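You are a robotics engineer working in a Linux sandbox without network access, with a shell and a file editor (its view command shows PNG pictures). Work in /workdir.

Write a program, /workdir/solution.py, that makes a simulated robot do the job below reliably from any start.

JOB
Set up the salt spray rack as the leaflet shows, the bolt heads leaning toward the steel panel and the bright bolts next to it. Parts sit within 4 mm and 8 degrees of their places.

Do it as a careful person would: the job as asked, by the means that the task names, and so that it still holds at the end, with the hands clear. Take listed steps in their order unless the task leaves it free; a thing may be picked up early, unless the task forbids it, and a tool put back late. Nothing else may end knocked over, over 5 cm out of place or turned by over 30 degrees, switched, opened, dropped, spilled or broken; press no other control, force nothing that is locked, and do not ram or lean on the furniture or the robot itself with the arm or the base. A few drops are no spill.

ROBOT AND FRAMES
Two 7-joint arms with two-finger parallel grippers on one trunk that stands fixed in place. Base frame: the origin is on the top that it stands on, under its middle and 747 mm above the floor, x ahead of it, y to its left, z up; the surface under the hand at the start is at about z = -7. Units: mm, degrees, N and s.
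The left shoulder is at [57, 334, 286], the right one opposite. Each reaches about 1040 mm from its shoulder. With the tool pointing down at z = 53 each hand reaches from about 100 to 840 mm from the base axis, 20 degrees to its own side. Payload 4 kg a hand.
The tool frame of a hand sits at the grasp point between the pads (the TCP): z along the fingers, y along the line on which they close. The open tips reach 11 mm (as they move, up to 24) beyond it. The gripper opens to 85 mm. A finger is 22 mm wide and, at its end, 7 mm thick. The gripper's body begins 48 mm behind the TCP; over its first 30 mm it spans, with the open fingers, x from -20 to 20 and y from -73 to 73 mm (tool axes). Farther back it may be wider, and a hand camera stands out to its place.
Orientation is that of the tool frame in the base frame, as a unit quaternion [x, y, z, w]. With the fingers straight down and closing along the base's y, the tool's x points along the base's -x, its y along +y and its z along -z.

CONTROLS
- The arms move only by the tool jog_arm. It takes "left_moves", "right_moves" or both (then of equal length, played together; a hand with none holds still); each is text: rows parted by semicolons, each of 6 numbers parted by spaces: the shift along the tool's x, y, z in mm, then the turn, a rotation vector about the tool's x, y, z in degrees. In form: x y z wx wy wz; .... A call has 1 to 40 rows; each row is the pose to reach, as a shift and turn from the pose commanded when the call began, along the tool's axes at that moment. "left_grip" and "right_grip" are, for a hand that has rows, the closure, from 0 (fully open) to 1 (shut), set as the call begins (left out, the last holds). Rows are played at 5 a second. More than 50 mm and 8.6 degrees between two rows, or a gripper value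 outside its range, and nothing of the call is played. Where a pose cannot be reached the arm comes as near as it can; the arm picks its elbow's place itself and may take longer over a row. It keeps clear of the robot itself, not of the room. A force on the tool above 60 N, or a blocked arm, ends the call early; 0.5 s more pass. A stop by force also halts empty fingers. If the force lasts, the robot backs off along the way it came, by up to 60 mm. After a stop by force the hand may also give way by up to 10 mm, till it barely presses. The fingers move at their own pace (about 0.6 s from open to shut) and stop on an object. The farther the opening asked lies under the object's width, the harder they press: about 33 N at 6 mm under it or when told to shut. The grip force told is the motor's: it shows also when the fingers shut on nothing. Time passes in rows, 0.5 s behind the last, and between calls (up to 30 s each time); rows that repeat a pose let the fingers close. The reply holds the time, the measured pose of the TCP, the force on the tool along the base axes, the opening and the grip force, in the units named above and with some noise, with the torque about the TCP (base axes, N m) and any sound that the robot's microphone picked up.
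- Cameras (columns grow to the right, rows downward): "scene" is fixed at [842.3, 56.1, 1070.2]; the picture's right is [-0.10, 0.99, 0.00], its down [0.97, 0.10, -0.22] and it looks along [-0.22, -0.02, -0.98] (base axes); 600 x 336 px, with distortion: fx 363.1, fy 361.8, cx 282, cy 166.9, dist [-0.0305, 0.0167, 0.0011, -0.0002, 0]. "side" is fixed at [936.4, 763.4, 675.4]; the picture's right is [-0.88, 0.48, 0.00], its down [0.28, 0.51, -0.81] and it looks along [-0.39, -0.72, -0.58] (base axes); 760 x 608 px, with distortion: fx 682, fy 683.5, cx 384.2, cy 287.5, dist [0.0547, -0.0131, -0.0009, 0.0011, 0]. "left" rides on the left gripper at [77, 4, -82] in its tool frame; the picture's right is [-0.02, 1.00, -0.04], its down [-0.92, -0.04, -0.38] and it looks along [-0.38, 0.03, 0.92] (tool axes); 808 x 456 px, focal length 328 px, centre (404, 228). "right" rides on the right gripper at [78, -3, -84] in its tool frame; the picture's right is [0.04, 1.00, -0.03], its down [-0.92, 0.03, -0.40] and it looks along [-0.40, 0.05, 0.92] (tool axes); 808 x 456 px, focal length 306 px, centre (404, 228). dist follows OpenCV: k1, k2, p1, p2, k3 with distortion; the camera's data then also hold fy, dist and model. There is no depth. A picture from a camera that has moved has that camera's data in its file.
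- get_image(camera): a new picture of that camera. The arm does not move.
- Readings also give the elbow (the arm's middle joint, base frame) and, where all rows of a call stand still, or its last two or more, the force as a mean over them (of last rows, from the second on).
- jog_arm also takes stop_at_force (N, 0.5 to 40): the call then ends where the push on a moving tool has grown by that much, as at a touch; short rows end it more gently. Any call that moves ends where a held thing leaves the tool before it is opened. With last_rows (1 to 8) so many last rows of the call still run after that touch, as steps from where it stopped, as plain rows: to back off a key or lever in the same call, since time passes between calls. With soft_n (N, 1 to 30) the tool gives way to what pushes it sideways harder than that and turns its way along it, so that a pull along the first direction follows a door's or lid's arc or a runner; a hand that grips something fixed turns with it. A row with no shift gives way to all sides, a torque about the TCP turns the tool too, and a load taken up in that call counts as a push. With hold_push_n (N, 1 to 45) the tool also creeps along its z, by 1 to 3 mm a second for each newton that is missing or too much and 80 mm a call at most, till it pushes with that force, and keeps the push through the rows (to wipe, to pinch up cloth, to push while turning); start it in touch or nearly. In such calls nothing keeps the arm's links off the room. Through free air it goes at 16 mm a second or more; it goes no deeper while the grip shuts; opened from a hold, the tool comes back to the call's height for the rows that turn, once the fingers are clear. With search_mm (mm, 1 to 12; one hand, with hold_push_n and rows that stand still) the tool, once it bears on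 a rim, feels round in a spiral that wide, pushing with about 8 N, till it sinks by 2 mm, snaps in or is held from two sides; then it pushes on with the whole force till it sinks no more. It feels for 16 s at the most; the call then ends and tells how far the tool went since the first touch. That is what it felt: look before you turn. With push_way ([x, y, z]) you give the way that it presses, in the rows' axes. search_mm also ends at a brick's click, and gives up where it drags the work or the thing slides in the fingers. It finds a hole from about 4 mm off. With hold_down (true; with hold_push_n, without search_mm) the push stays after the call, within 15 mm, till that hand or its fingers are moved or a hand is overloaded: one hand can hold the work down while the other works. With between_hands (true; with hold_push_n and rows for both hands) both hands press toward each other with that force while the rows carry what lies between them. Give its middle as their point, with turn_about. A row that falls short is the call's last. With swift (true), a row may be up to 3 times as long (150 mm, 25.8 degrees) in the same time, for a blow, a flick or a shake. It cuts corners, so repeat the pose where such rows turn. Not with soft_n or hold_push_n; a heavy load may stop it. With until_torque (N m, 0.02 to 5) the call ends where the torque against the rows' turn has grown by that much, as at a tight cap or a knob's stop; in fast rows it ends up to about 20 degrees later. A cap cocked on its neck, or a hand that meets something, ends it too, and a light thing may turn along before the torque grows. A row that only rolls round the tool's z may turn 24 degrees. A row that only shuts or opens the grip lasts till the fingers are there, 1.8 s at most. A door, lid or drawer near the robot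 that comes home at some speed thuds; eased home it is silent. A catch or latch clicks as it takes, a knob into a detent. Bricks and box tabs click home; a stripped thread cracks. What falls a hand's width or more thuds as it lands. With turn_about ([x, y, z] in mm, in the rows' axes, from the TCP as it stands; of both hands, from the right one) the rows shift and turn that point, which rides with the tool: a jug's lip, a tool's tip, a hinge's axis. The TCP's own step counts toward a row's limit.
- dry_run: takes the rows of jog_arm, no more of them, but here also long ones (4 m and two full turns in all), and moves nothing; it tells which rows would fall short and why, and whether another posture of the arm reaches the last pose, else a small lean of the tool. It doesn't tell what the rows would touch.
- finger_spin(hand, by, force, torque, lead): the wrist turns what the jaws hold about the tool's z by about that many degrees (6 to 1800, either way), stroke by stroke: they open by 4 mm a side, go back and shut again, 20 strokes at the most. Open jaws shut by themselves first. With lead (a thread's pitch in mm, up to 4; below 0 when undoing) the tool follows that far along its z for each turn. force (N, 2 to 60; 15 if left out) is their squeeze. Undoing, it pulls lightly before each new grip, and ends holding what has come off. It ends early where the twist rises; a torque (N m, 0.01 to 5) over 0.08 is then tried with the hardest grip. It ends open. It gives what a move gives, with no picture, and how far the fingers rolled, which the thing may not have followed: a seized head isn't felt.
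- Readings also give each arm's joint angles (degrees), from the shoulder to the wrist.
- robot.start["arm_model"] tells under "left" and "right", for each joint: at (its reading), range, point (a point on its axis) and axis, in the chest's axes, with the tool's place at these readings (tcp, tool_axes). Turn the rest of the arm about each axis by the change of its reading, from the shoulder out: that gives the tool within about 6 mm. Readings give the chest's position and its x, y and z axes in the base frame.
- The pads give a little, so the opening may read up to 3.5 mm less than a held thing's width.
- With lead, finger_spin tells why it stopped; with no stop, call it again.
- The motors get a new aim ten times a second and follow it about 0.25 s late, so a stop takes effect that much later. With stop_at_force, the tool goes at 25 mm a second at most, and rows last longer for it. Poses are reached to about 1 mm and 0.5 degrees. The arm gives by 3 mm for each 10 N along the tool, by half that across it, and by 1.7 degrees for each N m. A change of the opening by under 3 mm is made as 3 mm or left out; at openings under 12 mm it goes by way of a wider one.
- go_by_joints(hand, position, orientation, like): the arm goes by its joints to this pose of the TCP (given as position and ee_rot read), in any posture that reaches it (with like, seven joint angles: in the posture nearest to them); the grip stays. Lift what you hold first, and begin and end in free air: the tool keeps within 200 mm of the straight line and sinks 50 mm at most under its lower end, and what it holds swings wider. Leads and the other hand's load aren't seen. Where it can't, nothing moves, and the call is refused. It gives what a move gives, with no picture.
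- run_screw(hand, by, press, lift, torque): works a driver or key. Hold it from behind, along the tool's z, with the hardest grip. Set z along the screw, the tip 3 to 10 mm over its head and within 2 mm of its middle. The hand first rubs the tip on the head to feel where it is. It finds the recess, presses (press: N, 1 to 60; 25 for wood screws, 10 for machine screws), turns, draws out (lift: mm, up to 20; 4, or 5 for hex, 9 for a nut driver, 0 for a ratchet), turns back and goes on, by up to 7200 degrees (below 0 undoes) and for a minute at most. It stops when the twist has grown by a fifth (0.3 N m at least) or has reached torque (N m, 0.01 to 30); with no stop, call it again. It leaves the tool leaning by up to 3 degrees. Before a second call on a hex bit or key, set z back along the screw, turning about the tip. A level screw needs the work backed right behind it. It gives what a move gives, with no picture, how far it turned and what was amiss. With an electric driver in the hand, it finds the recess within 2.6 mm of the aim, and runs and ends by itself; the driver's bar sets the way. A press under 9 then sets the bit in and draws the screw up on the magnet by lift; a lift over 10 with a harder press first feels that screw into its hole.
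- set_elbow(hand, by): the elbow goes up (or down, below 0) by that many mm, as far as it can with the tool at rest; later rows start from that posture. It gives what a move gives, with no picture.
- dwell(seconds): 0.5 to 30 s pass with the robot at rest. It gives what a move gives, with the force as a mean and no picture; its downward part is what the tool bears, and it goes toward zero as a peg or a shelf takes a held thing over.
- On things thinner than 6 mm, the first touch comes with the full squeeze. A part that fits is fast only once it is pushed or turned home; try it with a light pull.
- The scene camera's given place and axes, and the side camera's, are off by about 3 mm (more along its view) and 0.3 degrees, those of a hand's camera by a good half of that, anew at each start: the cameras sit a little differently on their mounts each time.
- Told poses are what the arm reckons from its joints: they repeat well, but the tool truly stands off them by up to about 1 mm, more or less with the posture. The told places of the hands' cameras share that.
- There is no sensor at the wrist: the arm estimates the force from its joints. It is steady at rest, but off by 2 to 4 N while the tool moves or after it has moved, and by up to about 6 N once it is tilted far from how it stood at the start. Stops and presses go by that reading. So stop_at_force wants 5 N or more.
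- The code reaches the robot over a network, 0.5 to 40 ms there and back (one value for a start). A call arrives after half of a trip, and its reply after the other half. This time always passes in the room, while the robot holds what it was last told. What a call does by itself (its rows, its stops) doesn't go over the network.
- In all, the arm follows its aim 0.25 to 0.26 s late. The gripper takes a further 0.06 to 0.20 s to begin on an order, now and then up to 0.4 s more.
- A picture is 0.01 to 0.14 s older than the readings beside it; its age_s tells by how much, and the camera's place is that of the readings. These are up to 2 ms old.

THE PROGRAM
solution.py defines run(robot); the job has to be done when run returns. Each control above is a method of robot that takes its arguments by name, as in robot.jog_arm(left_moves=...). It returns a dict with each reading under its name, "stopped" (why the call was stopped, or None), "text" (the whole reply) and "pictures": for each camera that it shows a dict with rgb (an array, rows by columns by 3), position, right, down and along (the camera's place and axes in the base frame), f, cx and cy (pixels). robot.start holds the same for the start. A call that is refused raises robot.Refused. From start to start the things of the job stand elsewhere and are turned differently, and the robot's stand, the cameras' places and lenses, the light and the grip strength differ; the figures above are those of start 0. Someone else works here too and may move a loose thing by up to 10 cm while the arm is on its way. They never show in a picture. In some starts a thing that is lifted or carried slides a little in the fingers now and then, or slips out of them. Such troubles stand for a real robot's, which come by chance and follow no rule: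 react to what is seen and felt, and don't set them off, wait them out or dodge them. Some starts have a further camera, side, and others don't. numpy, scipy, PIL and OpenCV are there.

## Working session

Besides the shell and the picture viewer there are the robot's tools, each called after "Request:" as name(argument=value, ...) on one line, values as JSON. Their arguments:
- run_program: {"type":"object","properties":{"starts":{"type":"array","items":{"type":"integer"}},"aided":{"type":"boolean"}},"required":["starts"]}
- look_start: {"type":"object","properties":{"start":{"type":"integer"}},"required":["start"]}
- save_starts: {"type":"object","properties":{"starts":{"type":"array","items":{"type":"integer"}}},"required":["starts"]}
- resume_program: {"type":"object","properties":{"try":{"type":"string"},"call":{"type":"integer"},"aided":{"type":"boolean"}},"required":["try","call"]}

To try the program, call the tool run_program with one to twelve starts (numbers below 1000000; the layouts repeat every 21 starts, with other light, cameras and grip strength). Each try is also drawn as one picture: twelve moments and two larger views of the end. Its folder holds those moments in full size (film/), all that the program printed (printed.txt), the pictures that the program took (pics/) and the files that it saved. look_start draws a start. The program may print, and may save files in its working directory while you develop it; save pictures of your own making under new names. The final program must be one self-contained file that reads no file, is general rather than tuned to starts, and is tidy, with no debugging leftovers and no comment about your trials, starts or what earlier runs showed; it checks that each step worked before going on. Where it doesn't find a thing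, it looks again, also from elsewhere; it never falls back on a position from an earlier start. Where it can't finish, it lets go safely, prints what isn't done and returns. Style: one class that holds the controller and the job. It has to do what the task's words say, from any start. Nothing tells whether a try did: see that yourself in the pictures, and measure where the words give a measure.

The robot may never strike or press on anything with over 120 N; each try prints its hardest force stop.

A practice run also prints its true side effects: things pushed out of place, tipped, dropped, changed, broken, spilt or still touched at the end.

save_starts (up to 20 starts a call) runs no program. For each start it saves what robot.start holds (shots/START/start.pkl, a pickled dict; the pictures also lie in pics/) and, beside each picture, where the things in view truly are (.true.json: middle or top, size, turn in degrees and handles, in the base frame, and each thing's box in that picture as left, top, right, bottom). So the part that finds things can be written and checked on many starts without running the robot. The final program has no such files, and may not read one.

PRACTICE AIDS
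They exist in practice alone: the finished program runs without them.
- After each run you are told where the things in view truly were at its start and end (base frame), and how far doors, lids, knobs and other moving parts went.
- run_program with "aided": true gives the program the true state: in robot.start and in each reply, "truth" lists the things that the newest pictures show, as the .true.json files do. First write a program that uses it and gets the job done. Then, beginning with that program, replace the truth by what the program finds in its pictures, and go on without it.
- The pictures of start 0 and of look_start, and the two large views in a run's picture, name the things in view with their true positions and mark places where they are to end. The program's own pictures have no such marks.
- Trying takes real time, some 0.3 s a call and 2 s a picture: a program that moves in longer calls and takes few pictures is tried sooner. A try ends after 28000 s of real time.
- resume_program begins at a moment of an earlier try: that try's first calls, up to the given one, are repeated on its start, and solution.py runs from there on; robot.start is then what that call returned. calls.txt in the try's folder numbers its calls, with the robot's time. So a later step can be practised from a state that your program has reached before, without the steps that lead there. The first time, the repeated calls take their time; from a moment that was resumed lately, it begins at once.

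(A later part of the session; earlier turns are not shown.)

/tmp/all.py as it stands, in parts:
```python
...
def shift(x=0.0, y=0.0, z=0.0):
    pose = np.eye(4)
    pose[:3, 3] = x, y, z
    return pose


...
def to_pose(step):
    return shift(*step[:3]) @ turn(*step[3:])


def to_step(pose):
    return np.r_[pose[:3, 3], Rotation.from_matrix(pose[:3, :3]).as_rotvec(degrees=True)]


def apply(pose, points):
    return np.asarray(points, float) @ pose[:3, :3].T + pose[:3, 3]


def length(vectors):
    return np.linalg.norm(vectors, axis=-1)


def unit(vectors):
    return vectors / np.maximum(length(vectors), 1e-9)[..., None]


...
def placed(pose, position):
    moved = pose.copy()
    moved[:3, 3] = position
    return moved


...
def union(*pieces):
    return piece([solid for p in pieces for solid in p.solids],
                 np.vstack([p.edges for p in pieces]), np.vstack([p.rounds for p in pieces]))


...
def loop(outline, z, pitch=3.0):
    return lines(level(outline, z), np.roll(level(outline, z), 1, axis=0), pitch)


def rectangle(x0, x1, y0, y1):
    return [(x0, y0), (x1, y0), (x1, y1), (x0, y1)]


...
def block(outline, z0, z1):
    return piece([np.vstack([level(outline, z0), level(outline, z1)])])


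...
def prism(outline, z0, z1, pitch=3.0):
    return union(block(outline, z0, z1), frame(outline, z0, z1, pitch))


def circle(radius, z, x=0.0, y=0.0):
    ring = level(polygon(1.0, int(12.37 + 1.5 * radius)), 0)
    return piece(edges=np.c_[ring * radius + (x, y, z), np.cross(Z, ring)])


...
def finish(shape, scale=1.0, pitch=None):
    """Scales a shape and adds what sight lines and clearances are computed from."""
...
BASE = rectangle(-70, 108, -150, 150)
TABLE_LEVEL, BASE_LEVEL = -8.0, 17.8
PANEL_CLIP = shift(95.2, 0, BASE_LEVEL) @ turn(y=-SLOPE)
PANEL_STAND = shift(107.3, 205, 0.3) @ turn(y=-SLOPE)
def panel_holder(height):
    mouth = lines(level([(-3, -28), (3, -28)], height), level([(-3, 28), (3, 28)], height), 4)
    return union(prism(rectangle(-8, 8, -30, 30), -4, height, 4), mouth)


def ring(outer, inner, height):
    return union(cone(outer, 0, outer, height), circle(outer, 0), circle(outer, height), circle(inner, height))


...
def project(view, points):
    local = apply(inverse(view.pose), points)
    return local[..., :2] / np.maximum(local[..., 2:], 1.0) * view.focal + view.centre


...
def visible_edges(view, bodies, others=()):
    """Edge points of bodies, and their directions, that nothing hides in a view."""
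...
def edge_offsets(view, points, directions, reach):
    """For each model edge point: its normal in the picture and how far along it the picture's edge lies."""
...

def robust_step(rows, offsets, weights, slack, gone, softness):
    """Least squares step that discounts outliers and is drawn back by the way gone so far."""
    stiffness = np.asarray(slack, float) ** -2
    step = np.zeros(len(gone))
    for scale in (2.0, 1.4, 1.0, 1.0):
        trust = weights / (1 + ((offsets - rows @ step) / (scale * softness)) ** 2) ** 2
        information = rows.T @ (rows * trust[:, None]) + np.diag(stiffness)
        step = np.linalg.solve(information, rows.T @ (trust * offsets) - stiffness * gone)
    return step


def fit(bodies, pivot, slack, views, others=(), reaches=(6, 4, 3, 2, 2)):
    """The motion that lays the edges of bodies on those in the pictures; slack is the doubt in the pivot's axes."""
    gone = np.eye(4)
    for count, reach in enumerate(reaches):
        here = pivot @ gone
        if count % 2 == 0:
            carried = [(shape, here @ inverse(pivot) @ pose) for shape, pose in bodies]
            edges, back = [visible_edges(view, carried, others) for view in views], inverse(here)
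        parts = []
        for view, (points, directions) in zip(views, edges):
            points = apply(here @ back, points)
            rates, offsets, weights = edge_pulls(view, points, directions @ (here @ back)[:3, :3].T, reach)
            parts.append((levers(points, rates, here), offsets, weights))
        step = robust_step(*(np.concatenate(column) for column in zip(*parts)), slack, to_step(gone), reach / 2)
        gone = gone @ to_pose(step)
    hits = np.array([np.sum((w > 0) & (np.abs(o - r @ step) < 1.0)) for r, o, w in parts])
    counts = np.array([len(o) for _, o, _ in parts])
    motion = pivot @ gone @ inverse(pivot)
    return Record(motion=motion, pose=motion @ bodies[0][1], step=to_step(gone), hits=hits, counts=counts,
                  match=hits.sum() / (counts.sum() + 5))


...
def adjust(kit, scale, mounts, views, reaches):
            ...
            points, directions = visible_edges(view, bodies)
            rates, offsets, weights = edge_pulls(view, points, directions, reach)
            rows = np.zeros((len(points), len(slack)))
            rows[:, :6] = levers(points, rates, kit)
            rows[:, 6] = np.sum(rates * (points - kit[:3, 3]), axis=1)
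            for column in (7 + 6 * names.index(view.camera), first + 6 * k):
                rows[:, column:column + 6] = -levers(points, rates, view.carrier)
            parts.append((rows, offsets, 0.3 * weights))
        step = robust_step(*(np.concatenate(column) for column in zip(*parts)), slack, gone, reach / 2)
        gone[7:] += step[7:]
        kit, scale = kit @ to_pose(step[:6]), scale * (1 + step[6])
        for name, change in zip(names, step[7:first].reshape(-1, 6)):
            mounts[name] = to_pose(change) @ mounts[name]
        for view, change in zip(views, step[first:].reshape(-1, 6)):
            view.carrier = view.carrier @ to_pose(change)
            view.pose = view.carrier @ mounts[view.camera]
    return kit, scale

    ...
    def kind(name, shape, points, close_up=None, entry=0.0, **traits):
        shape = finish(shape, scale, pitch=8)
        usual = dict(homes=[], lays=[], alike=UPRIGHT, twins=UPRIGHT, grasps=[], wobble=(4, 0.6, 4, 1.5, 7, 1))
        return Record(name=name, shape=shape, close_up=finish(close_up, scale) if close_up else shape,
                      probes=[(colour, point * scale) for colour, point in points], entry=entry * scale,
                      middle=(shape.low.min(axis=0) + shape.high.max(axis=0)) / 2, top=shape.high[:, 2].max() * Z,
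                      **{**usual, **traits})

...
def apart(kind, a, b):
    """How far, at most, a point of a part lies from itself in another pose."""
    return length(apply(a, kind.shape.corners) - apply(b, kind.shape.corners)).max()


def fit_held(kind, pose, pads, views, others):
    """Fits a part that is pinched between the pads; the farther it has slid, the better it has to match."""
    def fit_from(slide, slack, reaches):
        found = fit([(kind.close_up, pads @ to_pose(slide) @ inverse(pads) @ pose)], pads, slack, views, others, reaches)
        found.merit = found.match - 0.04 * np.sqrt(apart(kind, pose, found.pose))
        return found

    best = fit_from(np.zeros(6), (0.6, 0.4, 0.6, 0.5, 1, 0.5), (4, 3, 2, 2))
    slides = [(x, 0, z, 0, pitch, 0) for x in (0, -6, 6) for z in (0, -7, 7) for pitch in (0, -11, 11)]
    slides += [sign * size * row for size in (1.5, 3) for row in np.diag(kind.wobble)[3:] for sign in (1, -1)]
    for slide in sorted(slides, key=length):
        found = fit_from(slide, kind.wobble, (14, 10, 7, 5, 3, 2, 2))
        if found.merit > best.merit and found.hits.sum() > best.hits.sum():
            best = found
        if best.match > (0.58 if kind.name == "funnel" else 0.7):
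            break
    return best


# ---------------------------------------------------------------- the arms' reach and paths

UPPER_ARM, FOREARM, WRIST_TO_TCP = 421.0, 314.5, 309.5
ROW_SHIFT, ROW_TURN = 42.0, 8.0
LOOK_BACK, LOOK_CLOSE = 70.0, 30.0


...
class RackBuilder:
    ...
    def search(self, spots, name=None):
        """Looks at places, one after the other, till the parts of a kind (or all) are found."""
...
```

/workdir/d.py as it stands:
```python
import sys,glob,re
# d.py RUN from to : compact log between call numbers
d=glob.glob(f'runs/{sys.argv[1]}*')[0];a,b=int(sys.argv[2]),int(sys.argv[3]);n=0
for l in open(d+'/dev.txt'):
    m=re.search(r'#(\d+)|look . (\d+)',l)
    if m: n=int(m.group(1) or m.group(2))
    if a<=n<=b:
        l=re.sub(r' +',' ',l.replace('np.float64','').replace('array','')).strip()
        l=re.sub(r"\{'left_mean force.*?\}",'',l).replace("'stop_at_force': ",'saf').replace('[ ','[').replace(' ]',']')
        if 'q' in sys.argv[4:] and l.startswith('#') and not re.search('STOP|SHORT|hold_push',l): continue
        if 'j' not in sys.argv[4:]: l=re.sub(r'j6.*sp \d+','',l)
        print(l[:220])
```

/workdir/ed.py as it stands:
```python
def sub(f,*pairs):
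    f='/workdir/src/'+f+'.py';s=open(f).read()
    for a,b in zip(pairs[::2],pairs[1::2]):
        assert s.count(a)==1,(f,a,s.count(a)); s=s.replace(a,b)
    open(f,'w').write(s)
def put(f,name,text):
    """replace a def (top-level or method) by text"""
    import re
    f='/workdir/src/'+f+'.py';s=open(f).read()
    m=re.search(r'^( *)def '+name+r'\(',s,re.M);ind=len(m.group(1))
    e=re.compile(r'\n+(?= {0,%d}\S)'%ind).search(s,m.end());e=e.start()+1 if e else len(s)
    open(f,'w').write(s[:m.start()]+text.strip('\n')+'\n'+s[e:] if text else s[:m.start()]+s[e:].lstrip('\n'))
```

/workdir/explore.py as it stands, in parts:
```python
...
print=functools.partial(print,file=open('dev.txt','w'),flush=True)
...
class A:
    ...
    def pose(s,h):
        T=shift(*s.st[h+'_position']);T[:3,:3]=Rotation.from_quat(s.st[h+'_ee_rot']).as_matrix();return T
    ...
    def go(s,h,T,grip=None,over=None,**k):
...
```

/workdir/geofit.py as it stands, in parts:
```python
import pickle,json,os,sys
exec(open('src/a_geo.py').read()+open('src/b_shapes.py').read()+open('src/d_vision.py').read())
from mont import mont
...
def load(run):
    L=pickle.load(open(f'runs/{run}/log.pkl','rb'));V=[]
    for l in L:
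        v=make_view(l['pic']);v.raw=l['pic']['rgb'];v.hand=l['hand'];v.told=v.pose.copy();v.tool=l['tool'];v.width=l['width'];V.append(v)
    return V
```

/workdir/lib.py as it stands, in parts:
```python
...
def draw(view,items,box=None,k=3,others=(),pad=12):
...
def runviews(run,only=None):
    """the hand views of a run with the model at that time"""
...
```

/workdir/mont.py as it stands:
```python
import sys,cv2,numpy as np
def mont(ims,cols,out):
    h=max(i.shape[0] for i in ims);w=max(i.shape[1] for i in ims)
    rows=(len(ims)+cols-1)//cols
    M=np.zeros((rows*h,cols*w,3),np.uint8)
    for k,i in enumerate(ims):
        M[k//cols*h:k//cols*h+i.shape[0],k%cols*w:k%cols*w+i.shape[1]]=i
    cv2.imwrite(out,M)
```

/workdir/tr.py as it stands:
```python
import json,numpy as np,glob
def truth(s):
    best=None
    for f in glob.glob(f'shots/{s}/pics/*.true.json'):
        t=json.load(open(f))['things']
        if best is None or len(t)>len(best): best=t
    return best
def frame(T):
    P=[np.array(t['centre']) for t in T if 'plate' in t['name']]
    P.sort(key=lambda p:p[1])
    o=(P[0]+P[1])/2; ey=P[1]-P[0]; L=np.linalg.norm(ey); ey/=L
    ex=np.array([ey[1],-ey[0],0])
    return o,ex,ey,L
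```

```bash
cd /workdir && cp -r src src_ctx3 && python3 - <<'E'
from ed import *
put('d_vision','robust_step','''
def robust_step(rows, offsets, weights, slack, gone, softness, locked=0.0):
    """Least squares step that discounts outliers and is drawn back by the way gone so far."""
    stiffness = np.diag(np.asarray(slack, float) ** -2) + np.outer(locked, locked)
    step = np.zeros(len(gone))
    for scale in (2.0, 1.4, 1.0, 1.0):
        trust = weights / (1 + ((offsets - rows @ step) / (scale * softness)) ** 2) ** 2
        information = rows.T @ (rows * trust[:, None]) + stiffness
        step = np.linalg.solve(information, rows.T @ (trust * offsets) - stiffness @ gone)
    return step
''')
sub('d_vision','''reaches=(6, 4, 3, 2, 2)):
    """The motion that lays the edges of bodies on those in the pictures; slack is the doubt in the pivot's axes."""
    gone = np.eye(4)
''','''reaches=(6, 4, 3, 2, 2), start=(0,) * 6, locked=0.0):
    """The motion that lays the edges of bodies on those in the pictures.

    In the pivot's axes: slack is the doubt, start the first guess and locked a way that they shouldn't go.
    """
    gone = to_pose(start)
''','''        step = robust_step(*(np.concatenate(column) for column in zip(*parts)), slack, to_step(gone), reach / 2)
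''','''        step = robust_step(*map(np.concatenate, zip(*parts)), slack, to_step(gone), reach / 2, locked)
''','''        step = robust_step(*(np.concatenate(column) for column in zip(*parts)), slack, gone, reach / 2)
''','''        step = robust_step(*map(np.concatenate, zip(*parts)), slack, gone, reach / 2)
''')
put('f_detect','fit_held','''
def fit_held(kind, pose, pads, views, others):
    """Fits a part that is pinched between the pads; the farther it has slid, the better it has to match."""
    # A single camera can hardly tell a slide along its line of sight.
    sight = unit(apply(pose, kind.middle) - views[0].pose[:3, 3]) @ pads[:3, :3]
    locked = np.r_[6 * sight, 0, 0, 0] * (len(views) == 1)

    def fit_from(slide, slack, reaches):
        found = fit([(kind.close_up, pose)], pads, slack, views, others, reaches, slide, locked)
        found.slid = apart(kind, pose, found.pose)
        found.merit = found.match - 0.04 * np.sqrt(found.slid)
        return found

    best = fit_from(np.zeros(6), (0.6, 0.4, 0.6, 0.5, 1, 0.5), (4, 3, 2, 2))
    slides = [(x, 0, z, 0, pitch, 0) for x in (0, -6, 6) for z in (0, -7, 7) for pitch in (0, -11, 11)]
    slides += [sign * size * row for size in (1.5, 3) for row in np.diag(kind.wobble)[3:] for sign in (1, -1)]
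    slides += [(0, 0, 0, 0, pitch, 0) for pitch in (-50, -35, 35, 50)]
    for slide in sorted(slides, key=length):
        found = fit_from(slide, kind.wobble, (14, 10, 7, 5, 3, 2, 2))
        if found.merit > best.merit and found.hits.sum() > best.hits.sum():
            best = found
        if best.match > (0.58 if kind.name == "funnel" else 0.7):
            break
    return best
''')
E
cat > t18.py <<'E'
from lib import *
for run in sys.argv[1:]:
  D=pickle.load(open(glob.glob(f'runs/{run}*')[0]+'/views.pkl','rb'))
  first=[b['number'] for a,b in zip(D,D[1:]) if b['load'] and not a['load'] and b['number']<(130 if '34' in run else 1e9)]
  print(run)
  for n in first:
    v=runviews(run+'*',[n])[0];k=v.kinds[v.load[0]]
    pads=v.carrier@shift(z=15);t=time.time()
    f=fit_held(k,v.load[1],pads,[v],v.bodies)
    f0=fit([(k.close_up,v.load[1])],pads,[.001]*6,[v],v.bodies,[2])
    print(' ',n,k.name,f.step.round(1),'slid %.1f m %.2f m0 %.2f'%(f.slid,f.match,f0.match),'tip',((f.pose-v.load[1])[:3,3]@pads[:3,:3]).round(1))
E
python3 t18.py 009 010_start21 010_start31 010_start34 010_start39 | sed 's/  */ /g'
```

```text
009
 34 plate [-0.1 0.1 -0.1 0.6 -0.1 -0.1] slid 0.7 m 0.74 m0 0.65 tip [-0.2 -0.6 -0.1]
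 53 plate [ 0.1 0.4 0. 0.4 -0. -0.2] slid 0.7 m 0.83 m0 0.58 tip [ 0. -0.1 -0. ]
 73 bar [-0.7 0.1 0. 0.5 -0.3 -0. ] slid 0.9 m 0.78 m0 0.51 tip [-0.7 0.1 0. ]
 94 bar [ 0. 0.2 0.2 -0.5 -0.1 0.3] slid 0.9 m 0.84 m0 0.54 tip [0. 0.2 0.2]
 113 black bolt [ 0.7 0. 0.5 -0.5 -0.3 0. ] slid 0.9 m 0.73 m0 0.47 tip [0.5 0.4 0.5]
 135 black bolt [ 0.7 -0.1 0.4 -0.2 -0.9 -0. ] slid 0.9 m 0.65 m0 0.50 tip [-0.1 0.1 0.4]
 156 black bolt [-0. -0.2 0. -0.1 -0.9 0.1] slid 0.8 m 0.68 m0 0.57 tip [-0.8 -0.1 0. ]
 175 bright bolt [-0.1 -0.1 -0.1 0. 0.1 0.1] slid 0.2 m 0.67 m0 0.63 tip [-0.1 -0.1 -0.1]
 197 bright bolt [-0.1 0. -0. -0.6 -0. -0.1] slid 0.6 m 0.50 m0 0.43 tip [-0.1 0.6 -0. ]
 216 bright bolt [ 0.4 -0. 0.3 -0.8 -0.1 0. ] slid 0.9 m 0.50 m0 0.33 tip [0.4 0.7 0.3]
 236 panel [ 2.1 2. 1.4 0.6 -0.5 2.3] slid 4.1 m 0.82 m0 0.47 tip [1.5 1.3 1.4]
 261 tube [ 0.3 0. 0.1 -0.1 -0.1 -0. ] slid 0.4 m 0.87 m0 0.71 tip [0.1 0.2 0.1]
 283 tube [0.2 0.3 0.1 0.5 0.2 0. ] slid 0.6 m 0.94 m0 0.82 tip [ 0.5 -0.3 0. ]
 303 funnel [-1.4 3.4 -0.4 1.3 0.9 2.1] slid 5.3 m 0.62 m0 0.26 tip [-0.2 1.2 -0.2]
 323 funnel [-0.1 2.7 0.3 1.4 0.1 1. ] slid 3.5 m 0.62 m0 0.29 tip [-0.1 0.4 0.5]
010_start21
 51 plate [ 0.3 -0.1 0.2 0.2 -0.1 0.1] slid 0.4 m 0.80 m0 0.79 tip [ 0.2 -0.3 0.2]
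 70 plate [ 0.8 0. 0.8 0.2 0.1 -0. ] slid 1.3 m 0.71 m0 0.59 tip [ 0.9 -0.2 0.8]
 92 bar [-0.4 -0.3 -0.2 1.9 -0.1 0.1] slid 1.1 m 0.78 m0 0.61 tip [-0.4 -0.3 -0.2]
 114 bar [ 0.2 -0. 0.2 0.3 0. -0. ] slid 0.4 m 0.74 m0 0.71 tip [ 0.2 -0. 0.2]
 134 black bolt [-0.1 0. -0.1 -0.4 0.2 0. ] slid 0.4 m 0.73 m0 0.65 tip [ 0.1 0.4 -0.1]
 160 black bolt [-0.1 -0.1 -0. 1.2 -0. -0. ] slid 1.2 m 0.78 m0 0.33 tip [-0.1 -1.2 -0. ]
 179 black bolt [ 0.5 0. 0.3 -0.1 -0.1 0. ] slid 0.6 m 0.73 m0 0.57 tip [0.4 0.1 0.3]
 200 bright bolt [ 0.7 0. 0.5 -0.3 0.2 0. ] slid 1.0 m 0.77 m0 0.37 tip [0.9 0.3 0.5]
 219 bright bolt [ 0. 0.2 0. -0.5 0.2 -0.1] slid 0.7 m 0.75 m0 0.50 tip [0.2 0.6 0. ]
 240 bright bolt [-0.3 -0. -0.2 -0.3 0.2 -0. ] slid 0.4 m 0.72 m0 0.68 tip [-0.2 0.2 -0.2]
 262 panel [-0. 0.4 -0. -1.9 -0.2 0.6] slid 2.6 m 0.71 m0 0.25 tip [-0.2 2.6 -0. ]
 295 tube [-0.4 -0.3 -0.3 -0.5 -0.2 0. ] slid 0.9 m 0.91 m0 0.61 tip [-0.7 0.3 -0.3]
 325 tube [ 0.3 -0.2 0.1 -0.1 -0.1 0. ] slid 0.4 m 0.87 m0 0.76 tip [ 0.1 -0.1 0.1]
 346 funnel [ 0.3 0.1 0.3 -0. 1.3 0.4] slid 2.6 m 0.32 m0 0.24 tip [ 0.5 0.2 -0.1]
 388 funnel [-2.1 2.9 -0.9 1.3 1.6 2.6] slid 5.8 m 0.66 m0 0.31 tip [ 0.2 0.8 -0.7]
010_start31
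 34 plate [ 0.1 -0.2 0.1 0.1 -0.1 -0.1] slid 0.4 m 0.78 m0 0.68 tip [-0. -0.3 0.1]
 53 plate [ 0.3 0.1 0.2 -0. -0.2 0. ] slid 0.5 m 0.82 m0 0.77 tip [0.1 0.1 0.2]
 72 bar [ 0.2 -0.2 0.6 0.1 -0.2 0.3] slid 1.0 m 0.77 m0 0.49 tip [ 0.2 -0.2 0.6]
 91 bar [0.2 0.3 0.5 0.8 0.5 1.1] slid 2.0 m 0.73 m0 0.24 tip [0.2 0.2 0.5]
 111 black bolt [ 0.6 -0.1 0.4 0.3 2.1 -0. ] slid 2.5 m 0.68 m0 0.33 tip [ 2.5 -0.4 0.3]
 138 black bolt [ 0. -0.2 0. -0.2 -0.1 -0. ] slid 0.2 m 0.72 m0 0.68 tip [-0.1 0. 0. ]
 164 black bolt [ 0.1 -0.2 0.1 0. -0.1 -0. ] slid 0.2 m 0.83 m0 0.72 tip [-0. -0.2 0.1]
 190 bright bolt [ 1.1 -0.2 0.7 0.2 0.9 -0. ] slid 2.1 m 0.71 m0 0.33 tip [ 1.9 -0.3 0.7]
 210 bright bolt [ 0.2 -0.2 0.1 -0.3 0.3 -0. ] slid 0.5 m 0.65 m0 0.53 tip [0.5 0. 0.1]
 231 bright bolt [ 0.7 0.1 0.5 0.1 3.4 -0.1] slid 3.9 m 0.64 m0 0.33 tip [3.8 0. 0.3]
 253 panel [ 0. 0.1 0. -0.3 0.1 0.1] slid 0.5 m 0.84 m0 0.66 tip [0.1 0.5 0. ]
 299 tube [ 0.6 -0.5 0.3 -0.5 -0. -0. ] slid 1.0 m 0.89 m0 0.61 tip [0.6 0.2 0.3]
 391 tube [ 0.4 -0.2 0.4 -0.1 -0.4 -0.3] slid 0.7 m 0.82 m0 0.58 tip [ 0.2 0.2 -0.2]
 412 funnel [-2.2 3.5 -0.8 1.3 1.4 1.4] slid 5.3 m 0.69 m0 0.29 tip [ 0. 1.2 -0.6]
 431 funnel [-2. 3.5 -0.7 1.3 1.6 2.6] slid 6.3 m 0.68 m0 0.25 tip [ 0.4 1.3 -0.5]
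010_start34
 33 plate [-0. -0.4 0. 0. -0.1 -0. ] slid 0.5 m 0.82 m0 0.52 tip [-0.1 -0.4 0. ]
 52 plate [ 0.1 -0.4 0.1 -0.5 -0.2 0. ] slid 0.6 m 0.83 m0 0.52 tip [-0.2 0.2 0.1]
 72 bar [-0.2 -0.2 0.3 1.3 0.1 -0.3] slid 0.9 m 0.76 m0 0.54 tip [-0.2 -0.2 0.3]
 95 bar [-0.1 -0.3 0.3 -0.2 -0.4 0.1] slid 1.0 m 0.84 m0 0.72 tip [-0.1 -0.2 0.3]
 115 black bolt [-0.2 -0.1 -0.1 0.9 -0.6 0.1] slid 1.2 m 0.61 m0 0.25 tip [-0.7 -0.9 0. ]
010_start39
 36 plate [ 0.5 0. 0.3 -0. -0.3 0.1] slid 0.9 m 0.70 m0 0.59 tip [0.2 0.1 0.4]
 55 plate [ 0.2 0.2 0.2 -0.1 -0.2 0. ] slid 0.5 m 0.81 m0 0.72 tip [-0.1 0.3 0.2]
 74 bar [-0.4 0.2 -0. 0.6 -0.3 -0.1] slid 0.9 m 0.77 m0 0.64 tip [-0.4 0.2 -0. ]
 95 bar [ 0.1 -0. 0.4 0.6 -0. 0. ] slid 0.6 m 0.73 m0 0.73 tip [ 0.1 -0.1 0.4]
 114 black bolt [-0.1 0.2 -0. -0.1 -0.2 0. ] slid 0.5 m 0.70 m0 0.70 tip [-0.3 0.4 -0. ]
 142 black bolt [-0.2 0.2 -0.1 0. -0.4 -0. ] slid 0.7 m 0.68 m0 0.67 tip [-0.6 0.2 -0.1]
 171 bright bolt [ 0.7 0. 0.4 -0. -0.4 -0.1] slid 0.8 m 0.72 m0 0.49 tip [0.3 0.1 0.3]
```

```bash
cd /workdir && cat > t19.py <<'E'
from lib import *
P={'clip':(panel_holder(22),PANEL_CLIP),'stand':(panel_holder(20),PANEL_STAND),'base':(prism(BASE,0,BASE_LEVEL,6),np.eye(4))}
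dummy=block(rectangle(-1,1,-1,1),-9,-8)
for s in (1,-1):
    holes=[circle(6.4,23.7,0,y) for y in (-42.3,0,42.3)]
    P.update({f'slot{s}':(union(dummy,loop(rectangle(-55.35,55.35,-6.3,6.3),BASE_LEVEL)),shift(y=85*s)),f'sock{s}':(union(dummy,circle(15.55,BASE_LEVEL)),shift(y=126.5*s)),
     f'pst{s}':(prism(rectangle(-63,63,-14,14),0,13.6,6),shift(-5,215*s)),f'bolt{s}':(union(prism(rectangle(-14.1,14.1,-62,62),0,23.7,6),*holes),shift(145.1,320*s)),
     f'tring{s}':(ring(21,15.5,11.6),shift(75,275*s)),f'fring{s}':(ring(20,13.15,19.6),shift(0,350*s)),f'b26{s}':(prism(rectangle(-15,15,-4,4),0,9.7,5),shift(165.1,26*s)),f'b204{s}':(prism(rectangle(-15,15,-4,4),0,9.7,5),shift(165.1,204*s))})
out={n:[] for n in P}
for run,last in (('009*',400),('010_start21',400),('010_start31',246),('010_start34',130),('010_start39',180)):
    D=pickle.load(open(glob.glob(f'runs/{run}')[0]+'/views.pkl','rb'))
    ns=[d['number'] for d in D if d['number']<last and not d['load'] and d['parts']];ns=ns[::max(1,len(ns)//22)]
    V=runviews(run,ns);v0=V[-1]
    for n,(sh,p) in P.items():
        p=v0.kit@placed(p,p[:3,3]*v0.scale);sh=finish(sh,v0.scale)
        W=sorted(V,key=lambda v:length(v.pose[:3,3]-p[:3,3]))[:12]
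        f=max([fit([(sh,p)],p,(5,5,2,.2,.2,.2),W,(),(4,3,2,2),(dx,0,0,0,0,0)) for dx in ((0,4,-4) if n in('stand','clip') else (0,))],key=lambda f:f.match)
        out[n].append('%5.1f%5.1f%5.1f %2d'%(*f.step[:3],f.match*100))
    del V,W
for n in out: print('%8s'%n,' |'.join(out[n]))
E
python3 t19.py
```

```text
    clip  -0.3  0.0  0.2 63 | -0.1  0.1  0.3 72 | -0.5  0.1  0.1 77 | -0.4  0.0  0.3 77 | -0.2  0.1  0.2 72
   stand   4.7  0.1 -0.5 59 |  4.6  0.0 -0.3 69 |  4.8  0.1 -0.5 63 |  4.8  0.0 -0.4 61 |  4.9 -0.0 -0.6 60
    base  -0.0  0.0  0.1 77 |  0.0 -0.0 -0.0 76 | -0.0  0.1 -0.2 77 |  0.0  0.1  0.1 83 | -0.0 -0.1 -0.0 79
   slot1   0.2 -0.1 -0.0 32 |  0.7  0.0  0.3 29 |  0.2 -0.1 -0.1 34 |  0.1 -0.1 -0.0 51 |  0.3 -0.2 -0.2 37
   sock1  -0.1  0.5 -0.6 80 | -0.0  0.6 -0.7 75 | -0.1  0.6 -0.6 77 | -0.0  0.6 -0.5 56 |  0.0  0.6 -0.7 66
    pst1   0.0 -0.0  0.1 83 | -0.1 -0.0  0.1 71 |  0.0 -0.0  0.2 85 |  0.0 -0.0  0.1 60 |  0.0 -0.0  0.2 77
   bolt1  -0.1  0.1 -0.1 92 | -0.0  0.0  0.1 87 | -0.1  0.0 -0.1 95 |  0.0 -0.1 -0.1 89 | -0.1  0.1 -0.2 88
  tring1  -0.0  0.0 -0.1 81 | -0.0  0.0 -0.0 82 | -0.0  0.0 -0.2 85 | -0.1  0.1 -0.1 78 | -0.1  0.0 -0.0 78
  fring1  -0.1  0.1 -0.1 89 | -0.1  0.1 -0.1 88 | -0.2  0.2 -0.1 90 | -0.1  0.2 -0.1 90 | -0.1  0.1 -0.0 92
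    b261   0.1  0.1  0.0 49 |  0.0 -0.2  0.2 41 | -0.2  0.1 -0.1 63 | -0.0  0.1  0.1 73 | -0.2  0.1 -0.1 54
   b2041  -0.3 -0.1 -0.1 54 |  0.0  0.1 -0.0 67 | -0.1 -0.0 -0.0 57 | -0.2  0.0  0.0 70 | -0.1 -0.0 -0.1 38
  slot-1   0.2  0.0  0.0 39 |  0.2 -0.1  0.1 44 |  0.3 -0.2  0.4 37 |  0.2 -0.0  0.0 60 |  0.1  0.1  0.1 39
  sock-1  -0.0 -0.3 -0.5 44 | -0.0 -0.2 -0.5 71 | -0.0 -0.2 -0.4 77 | -0.0 -0.3 -0.4 78 |  0.1 -0.3 -0.6 69
   pst-1   0.0  0.0  0.3 80 | -0.0  0.0  0.2 89 | -0.1 -0.0  0.2 84 | -0.1  0.0  0.1 71 | -0.1 -0.1  0.2 73
  bolt-1  -0.1  0.0 -0.2 75 |  0.0 -0.2  0.1 72 | -0.1  0.0 -0.1 87 |  0.0  0.0  0.0  0 | -0.0  0.0 -0.0 82
 tring-1   0.0 -0.0 -0.0 83 |  0.0  0.0 -0.0 79 |  0.0 -0.0 -0.1 88 |  0.1 -0.3 -0.2 64 |  0.0 -0.0  0.0 88
 fring-1  -0.0 -0.1  0.1 87 | -0.1 -0.1  0.0 81 | -0.0 -0.0  0.1 91 | -0.1 -0.3 -0.1 92 | -0.0 -0.0  0.1 72
   b26-1  -0.0  0.0 -0.0 68 | -0.2  0.1  0.4 69 | -0.3  0.3 -0.5 71 |  0.0  0.0  0.0 76 | -0.2  0.1 -0.1 73
  b204-1   0.0 -0.0 -0.1 78 |  0.1  0.0  0.3 80 | -0.2 -0.0  0.1 81 | -0.1 -0.2 -0.8 52 | -0.1 -0.0  0.1 77
```

```bash
cd /workdir && cat > t20.py <<'E'
import re,glob,numpy as np,pickle
np.set_printoptions(precision=2,suppress=True)
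for run,last in (('009*',400),('010_start21',400),('010_start31',246),('010_start34',130),('010_start39',230),('008*',400)):
    A=[]
    for l in open(glob.glob('runs/'+run)[0]+'/dev.txt'):
        m=re.search(r'look . (\d+) \[(.*?)\] \[(\d+)\] \[(\d+)\]',l)
        if m and 24<int(m[1])<last: A.append((np.linalg.norm(np.array(m[2].split(),float)),int(m[3])/(int(m[4])+5),int(m[4])))
    A=np.array(A);B=A[A[:,2]>150];print(run,len(A),len(B),'step',np.percentile(B[:,0],[50,90,100]),'match',np.percentile(B[:,1],[0,5,50]))
t=pickle.load(open('runs/010_start34/tape.pkl','rb'));c=0
for n,(name,k,o) in enumerate(t):
    if name=='set_elbow' and c<4:
        c+=1;h=k['hand'];p=[x[2] for x in t[:n] if x[2] and h+'_elbow' in x[2]][-1]
        print(n,k,*[(x[h+'_position'],x[h+'_elbow'],x[h+'_joint angles'],x['t']) for x in (p,o) if x],sep='\n  ')
E
python3 t20.py; python3 d.py 010_start21 335 374 q | cut -c1-140; python3 d.py 010_start21 33 60 q | cut -c1-140 | grep -v look
```

```text
009* 95 93 step [0.57 1.02 1.51] match [0.72 0.77 0.85]
010_start21 117 116 step [0.41 0.8  1.84] match [0.7  0.78 0.85]
010_start31 68 67 step [0.54 0.79 1.35] match [0.77 0.8  0.87]
010_start34 30 30 step [0.77 0.92 0.95] match [0.53 0.7  0.87]
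010_start39 60 60 step [0.54 0.82 0.99] match [0.74 0.77 0.84]
look l 336 [-0.1 0. 0.] [697] [822]
follow funnel [0.2 0.12 -0.08 0.02 -0.04 -0.01] 0.488 [105] [210] 1 settled
look l 338 [0.1 0.1 0.] [493] [599]
follow funnel [-0.13 0.12 -0.16 0.02 -0.03 0.18] 0.435 [100 68] [211 170] 1 settled
gripped 31.282 31.2
look l 346 [-1.1 0.7 1.3] [131] [152]
grip [1.08 -0.02 -0.8 -0.03 0.86 0.37] 0.336 [108]
look l 348 [-0.8 0.6 0.1] [170] [212]
grip [0.7 -0.04 -0.33 -0.03 1.11 0.3] 0.336 [108]
look l 350 [-0.6 0.3 0.1] [178] [220]
grip [0.12 0.03 0.03 -0.05 0.22 0.13] 0.282 [112]
look l 352 [-0.6 0.3 -0.] [181] [222]
grip [0.85 -0.01 -0.86 -0.05 -0.27 0.5] 0.289 [109]
look l 354 [-0.9 0.6 1.] [131] [153]
grip [1.88 -0.19 -1.63 -0.12 1. 0.07] 0.321 [107]
look l 356 [-0.7 0.6 0.1] [180] [217]
grip [0.86 -0.02 -0.67 -0.03 0.64 0.31] 0.325 [109]
look l 358 [-0.5 0.6 0.3] [172] [208]
grip [1.15 -0.05 -1.05 -0.05 0.33 0.32] 0.307 [109]
look l 360 [-0.5 0.6 0.3] [172] [206]
grip [0.5 -0.02 -0.27 -0.03 0.63 0.3] 0.296 [110]
look l 363 [-1.2 0.6 1.2] [127] [151]
look r 364 [0.5 -0.1 -0.1] [666] [810]
grip [-0.67 0.1 1.18 0.04 1.04 0.06] 0.437 [93 140]
look l 366 [-0.7 0.8 0.4] [160] [188]
look r 367 [0.4 -0.1 -0.1] [659] [795]
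grip [-0.22 0.09 -0.04 0.03 -0.69 -0.11] 0.435 [95 153]
down 0.642 entry 13.965 short 0.0
look l 370 [-0.7 0.5 0.4] [182] [239]
look r 371 [0.4 -0. -0.1] [643] [776]
grip [1.06 0.81 -0.52 -0.65 0.18 0.29] 0.442 [58 134]
placed -0.174 1.007
look l 374 [-0.5 0.5 0.6] [298] [378]
follow funnel [-0.06 -0.79 0.34 0.03 0.16 -0.] 0.396 [72] [177] 1
SEATED ('funnel', 1) [0.11 -0.81 0.34] 0.2 374
== funnel -1 374 ('left', 'costs', ([0., 0., 0.]), 'short', 0, 'lean', [32, 32])
#34 l n12 d [5.1 121. -10.9] miss [0.3 -72.9 -79.9 0.2 -0. -0.2] F [-0.7, 2.2, 1.0] w 0.0  STOP stopped in row 6 (left hand): the held thing
LOST plate [0. 152. 163.] None 34
cand plate [-5. 200. 44.] tilt 0 0.649 924 0.0 0.649
missing {}
== plate 1 40 ('left', 'costs', ([0. , 0.09, 0.]), 'short', 0, 'lean', [0, 0])
follow plate [-0.04 0. -0.14 0.03 0.01 0.07] 0.825 [184] [218] 1 settled
follow plate [-0.04 0. -0.26 0.01 0.05 -0.1] 0.801 [189 145] [218 194] 1 settled
gripped 11.172 11.3
grip [-0.04 -0.02 0.11 0.2 -0.19 0.04] 0.804 [143]
grip [-0.1 0.01 0.07 0. 0.03 0.02] 0.823 [142]
down 0.482 entry 13.034 short 0.0
grip [-0.08 -0.02 0.06 0.12 -0.2 -0.] 0.854 [132]
placed 0.656 0.333
follow plate [0.39 0.07 -0.43 0.18 -0.18 -0.05] 0.89 [170] [186] 1
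SEATED ('plate', 1) [0.26 -0.05 -0.43] 0.3 59
== plate -1 59 ('left', 'costs', ([0., 0., 0.]), 'short', 0, 'lean', [0, 0])Traceback (most recent call last):
  File "/workdir/t20.py", line 8, in <module>
    A=np.array(A);B=A[A[:,2]>150];print(run,len(A),len(B),'step',np.percentile(B[:,0],[50,90,100]),'match',np.percentile(B[:,1],[0,5,50]))
                      ~^^^^^
IndexError: too many indices for array: array is 1-dimensional, but 2 were indexed
```

```bash
cd /workdir && sed -i "s/,('008\*',400)//" t20.py && python3 t20.py | tail -12; cat >> lib.py <<'E'
def drawhits(v,items,others=(),size=500,pad=12):
    P=np.vstack([project(v,apply(p,s.corners)) for s,p in items]);x0,y0,x1,y1=box=np.r_[np.maximum(P.min(0)-pad,0),np.minimum(P.max(0)+pad,v.clear.shape[::-1])].astype(int)
    im=draw(v,[],box,size);k=size/max(x1-x0,y1-y0)
    pts,d=visible_edges(v,items,others);_,o,s=edge_offsets(v,pts,d,2)
    for u,ok in zip(project(v,pts),(s>0)&(abs(o)<1)):
        cv2.circle(im,tuple((((u-[x0,y0]+.5)*k-.5)*16).astype(int).tolist()),24,(0,200,0) if ok else (255,0,255),-1,cv2.LINE_AA,4)
    return im
E
cat > t16.py <<'E'
from lib import *
ims=[]
V={v.number:v for v in runviews('010_start21',(336,338,346,364,374,388))}
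for n,v in V.items():
    k=v.kinds['funnel']
    p=v.load[1] if v.load else min([p for nn,p,s in v.parts if nn=='funnel'],key=lambda p:length(p[:3,3]-v.pose[:3,3]))
    o=[b for b in v.bodies if b[1] is not p]
    if n==388: p=fit_held(k,p,v.carrier,[v],o).pose
    ims.append(drawhits(v,[(k.close_up,p)],o))
mont(ims,3,'v/a.png')
E
python3 t16.py
```

```text
292
  {'hand': 'right', 'by': 150}
  ([494.9, -322.6, 458.1], [320.0, -584.0, 497.9], [134.6, -60.2, 33.8, 90.8, -105.4, -117.7, 175.5], 576.0)
  ([494.8, -322.4, 458.1], [320.0, -584.0, 497.9], [134.6, -60.2, 33.9, 90.8, -105.4, -117.7, 175.5], 576.9)
295
  {'hand': 'right', 'by': 150}
  ([491.5, -323.4, 464.0], [316.1, -583.0, 504.0], [134.2, -59.3, 33.7, 90.1, -105.9, -117.9, 175.3], 578.6)
  ([491.6, -323.2, 464.2], [316.1, -583.0, 504.0], [134.3, -59.3, 33.7, 90.1, -105.9, -117.9, 175.3], 579.5)
300
  {'hand': 'right', 'by': 150}
  ([489.2, -324.7, 465.1], [313.1, -585.1, 505.0], [133.8, -59.2, 33.4, 90.2, -106.3, -118.0, 175.3], 584.0)
  ([489.2, -324.7, 465.1], [313.1, -585.1, 505.0], [133.8, -59.1, 33.4, 90.1, -106.3, -118.0, 175.3], 584.9)
```

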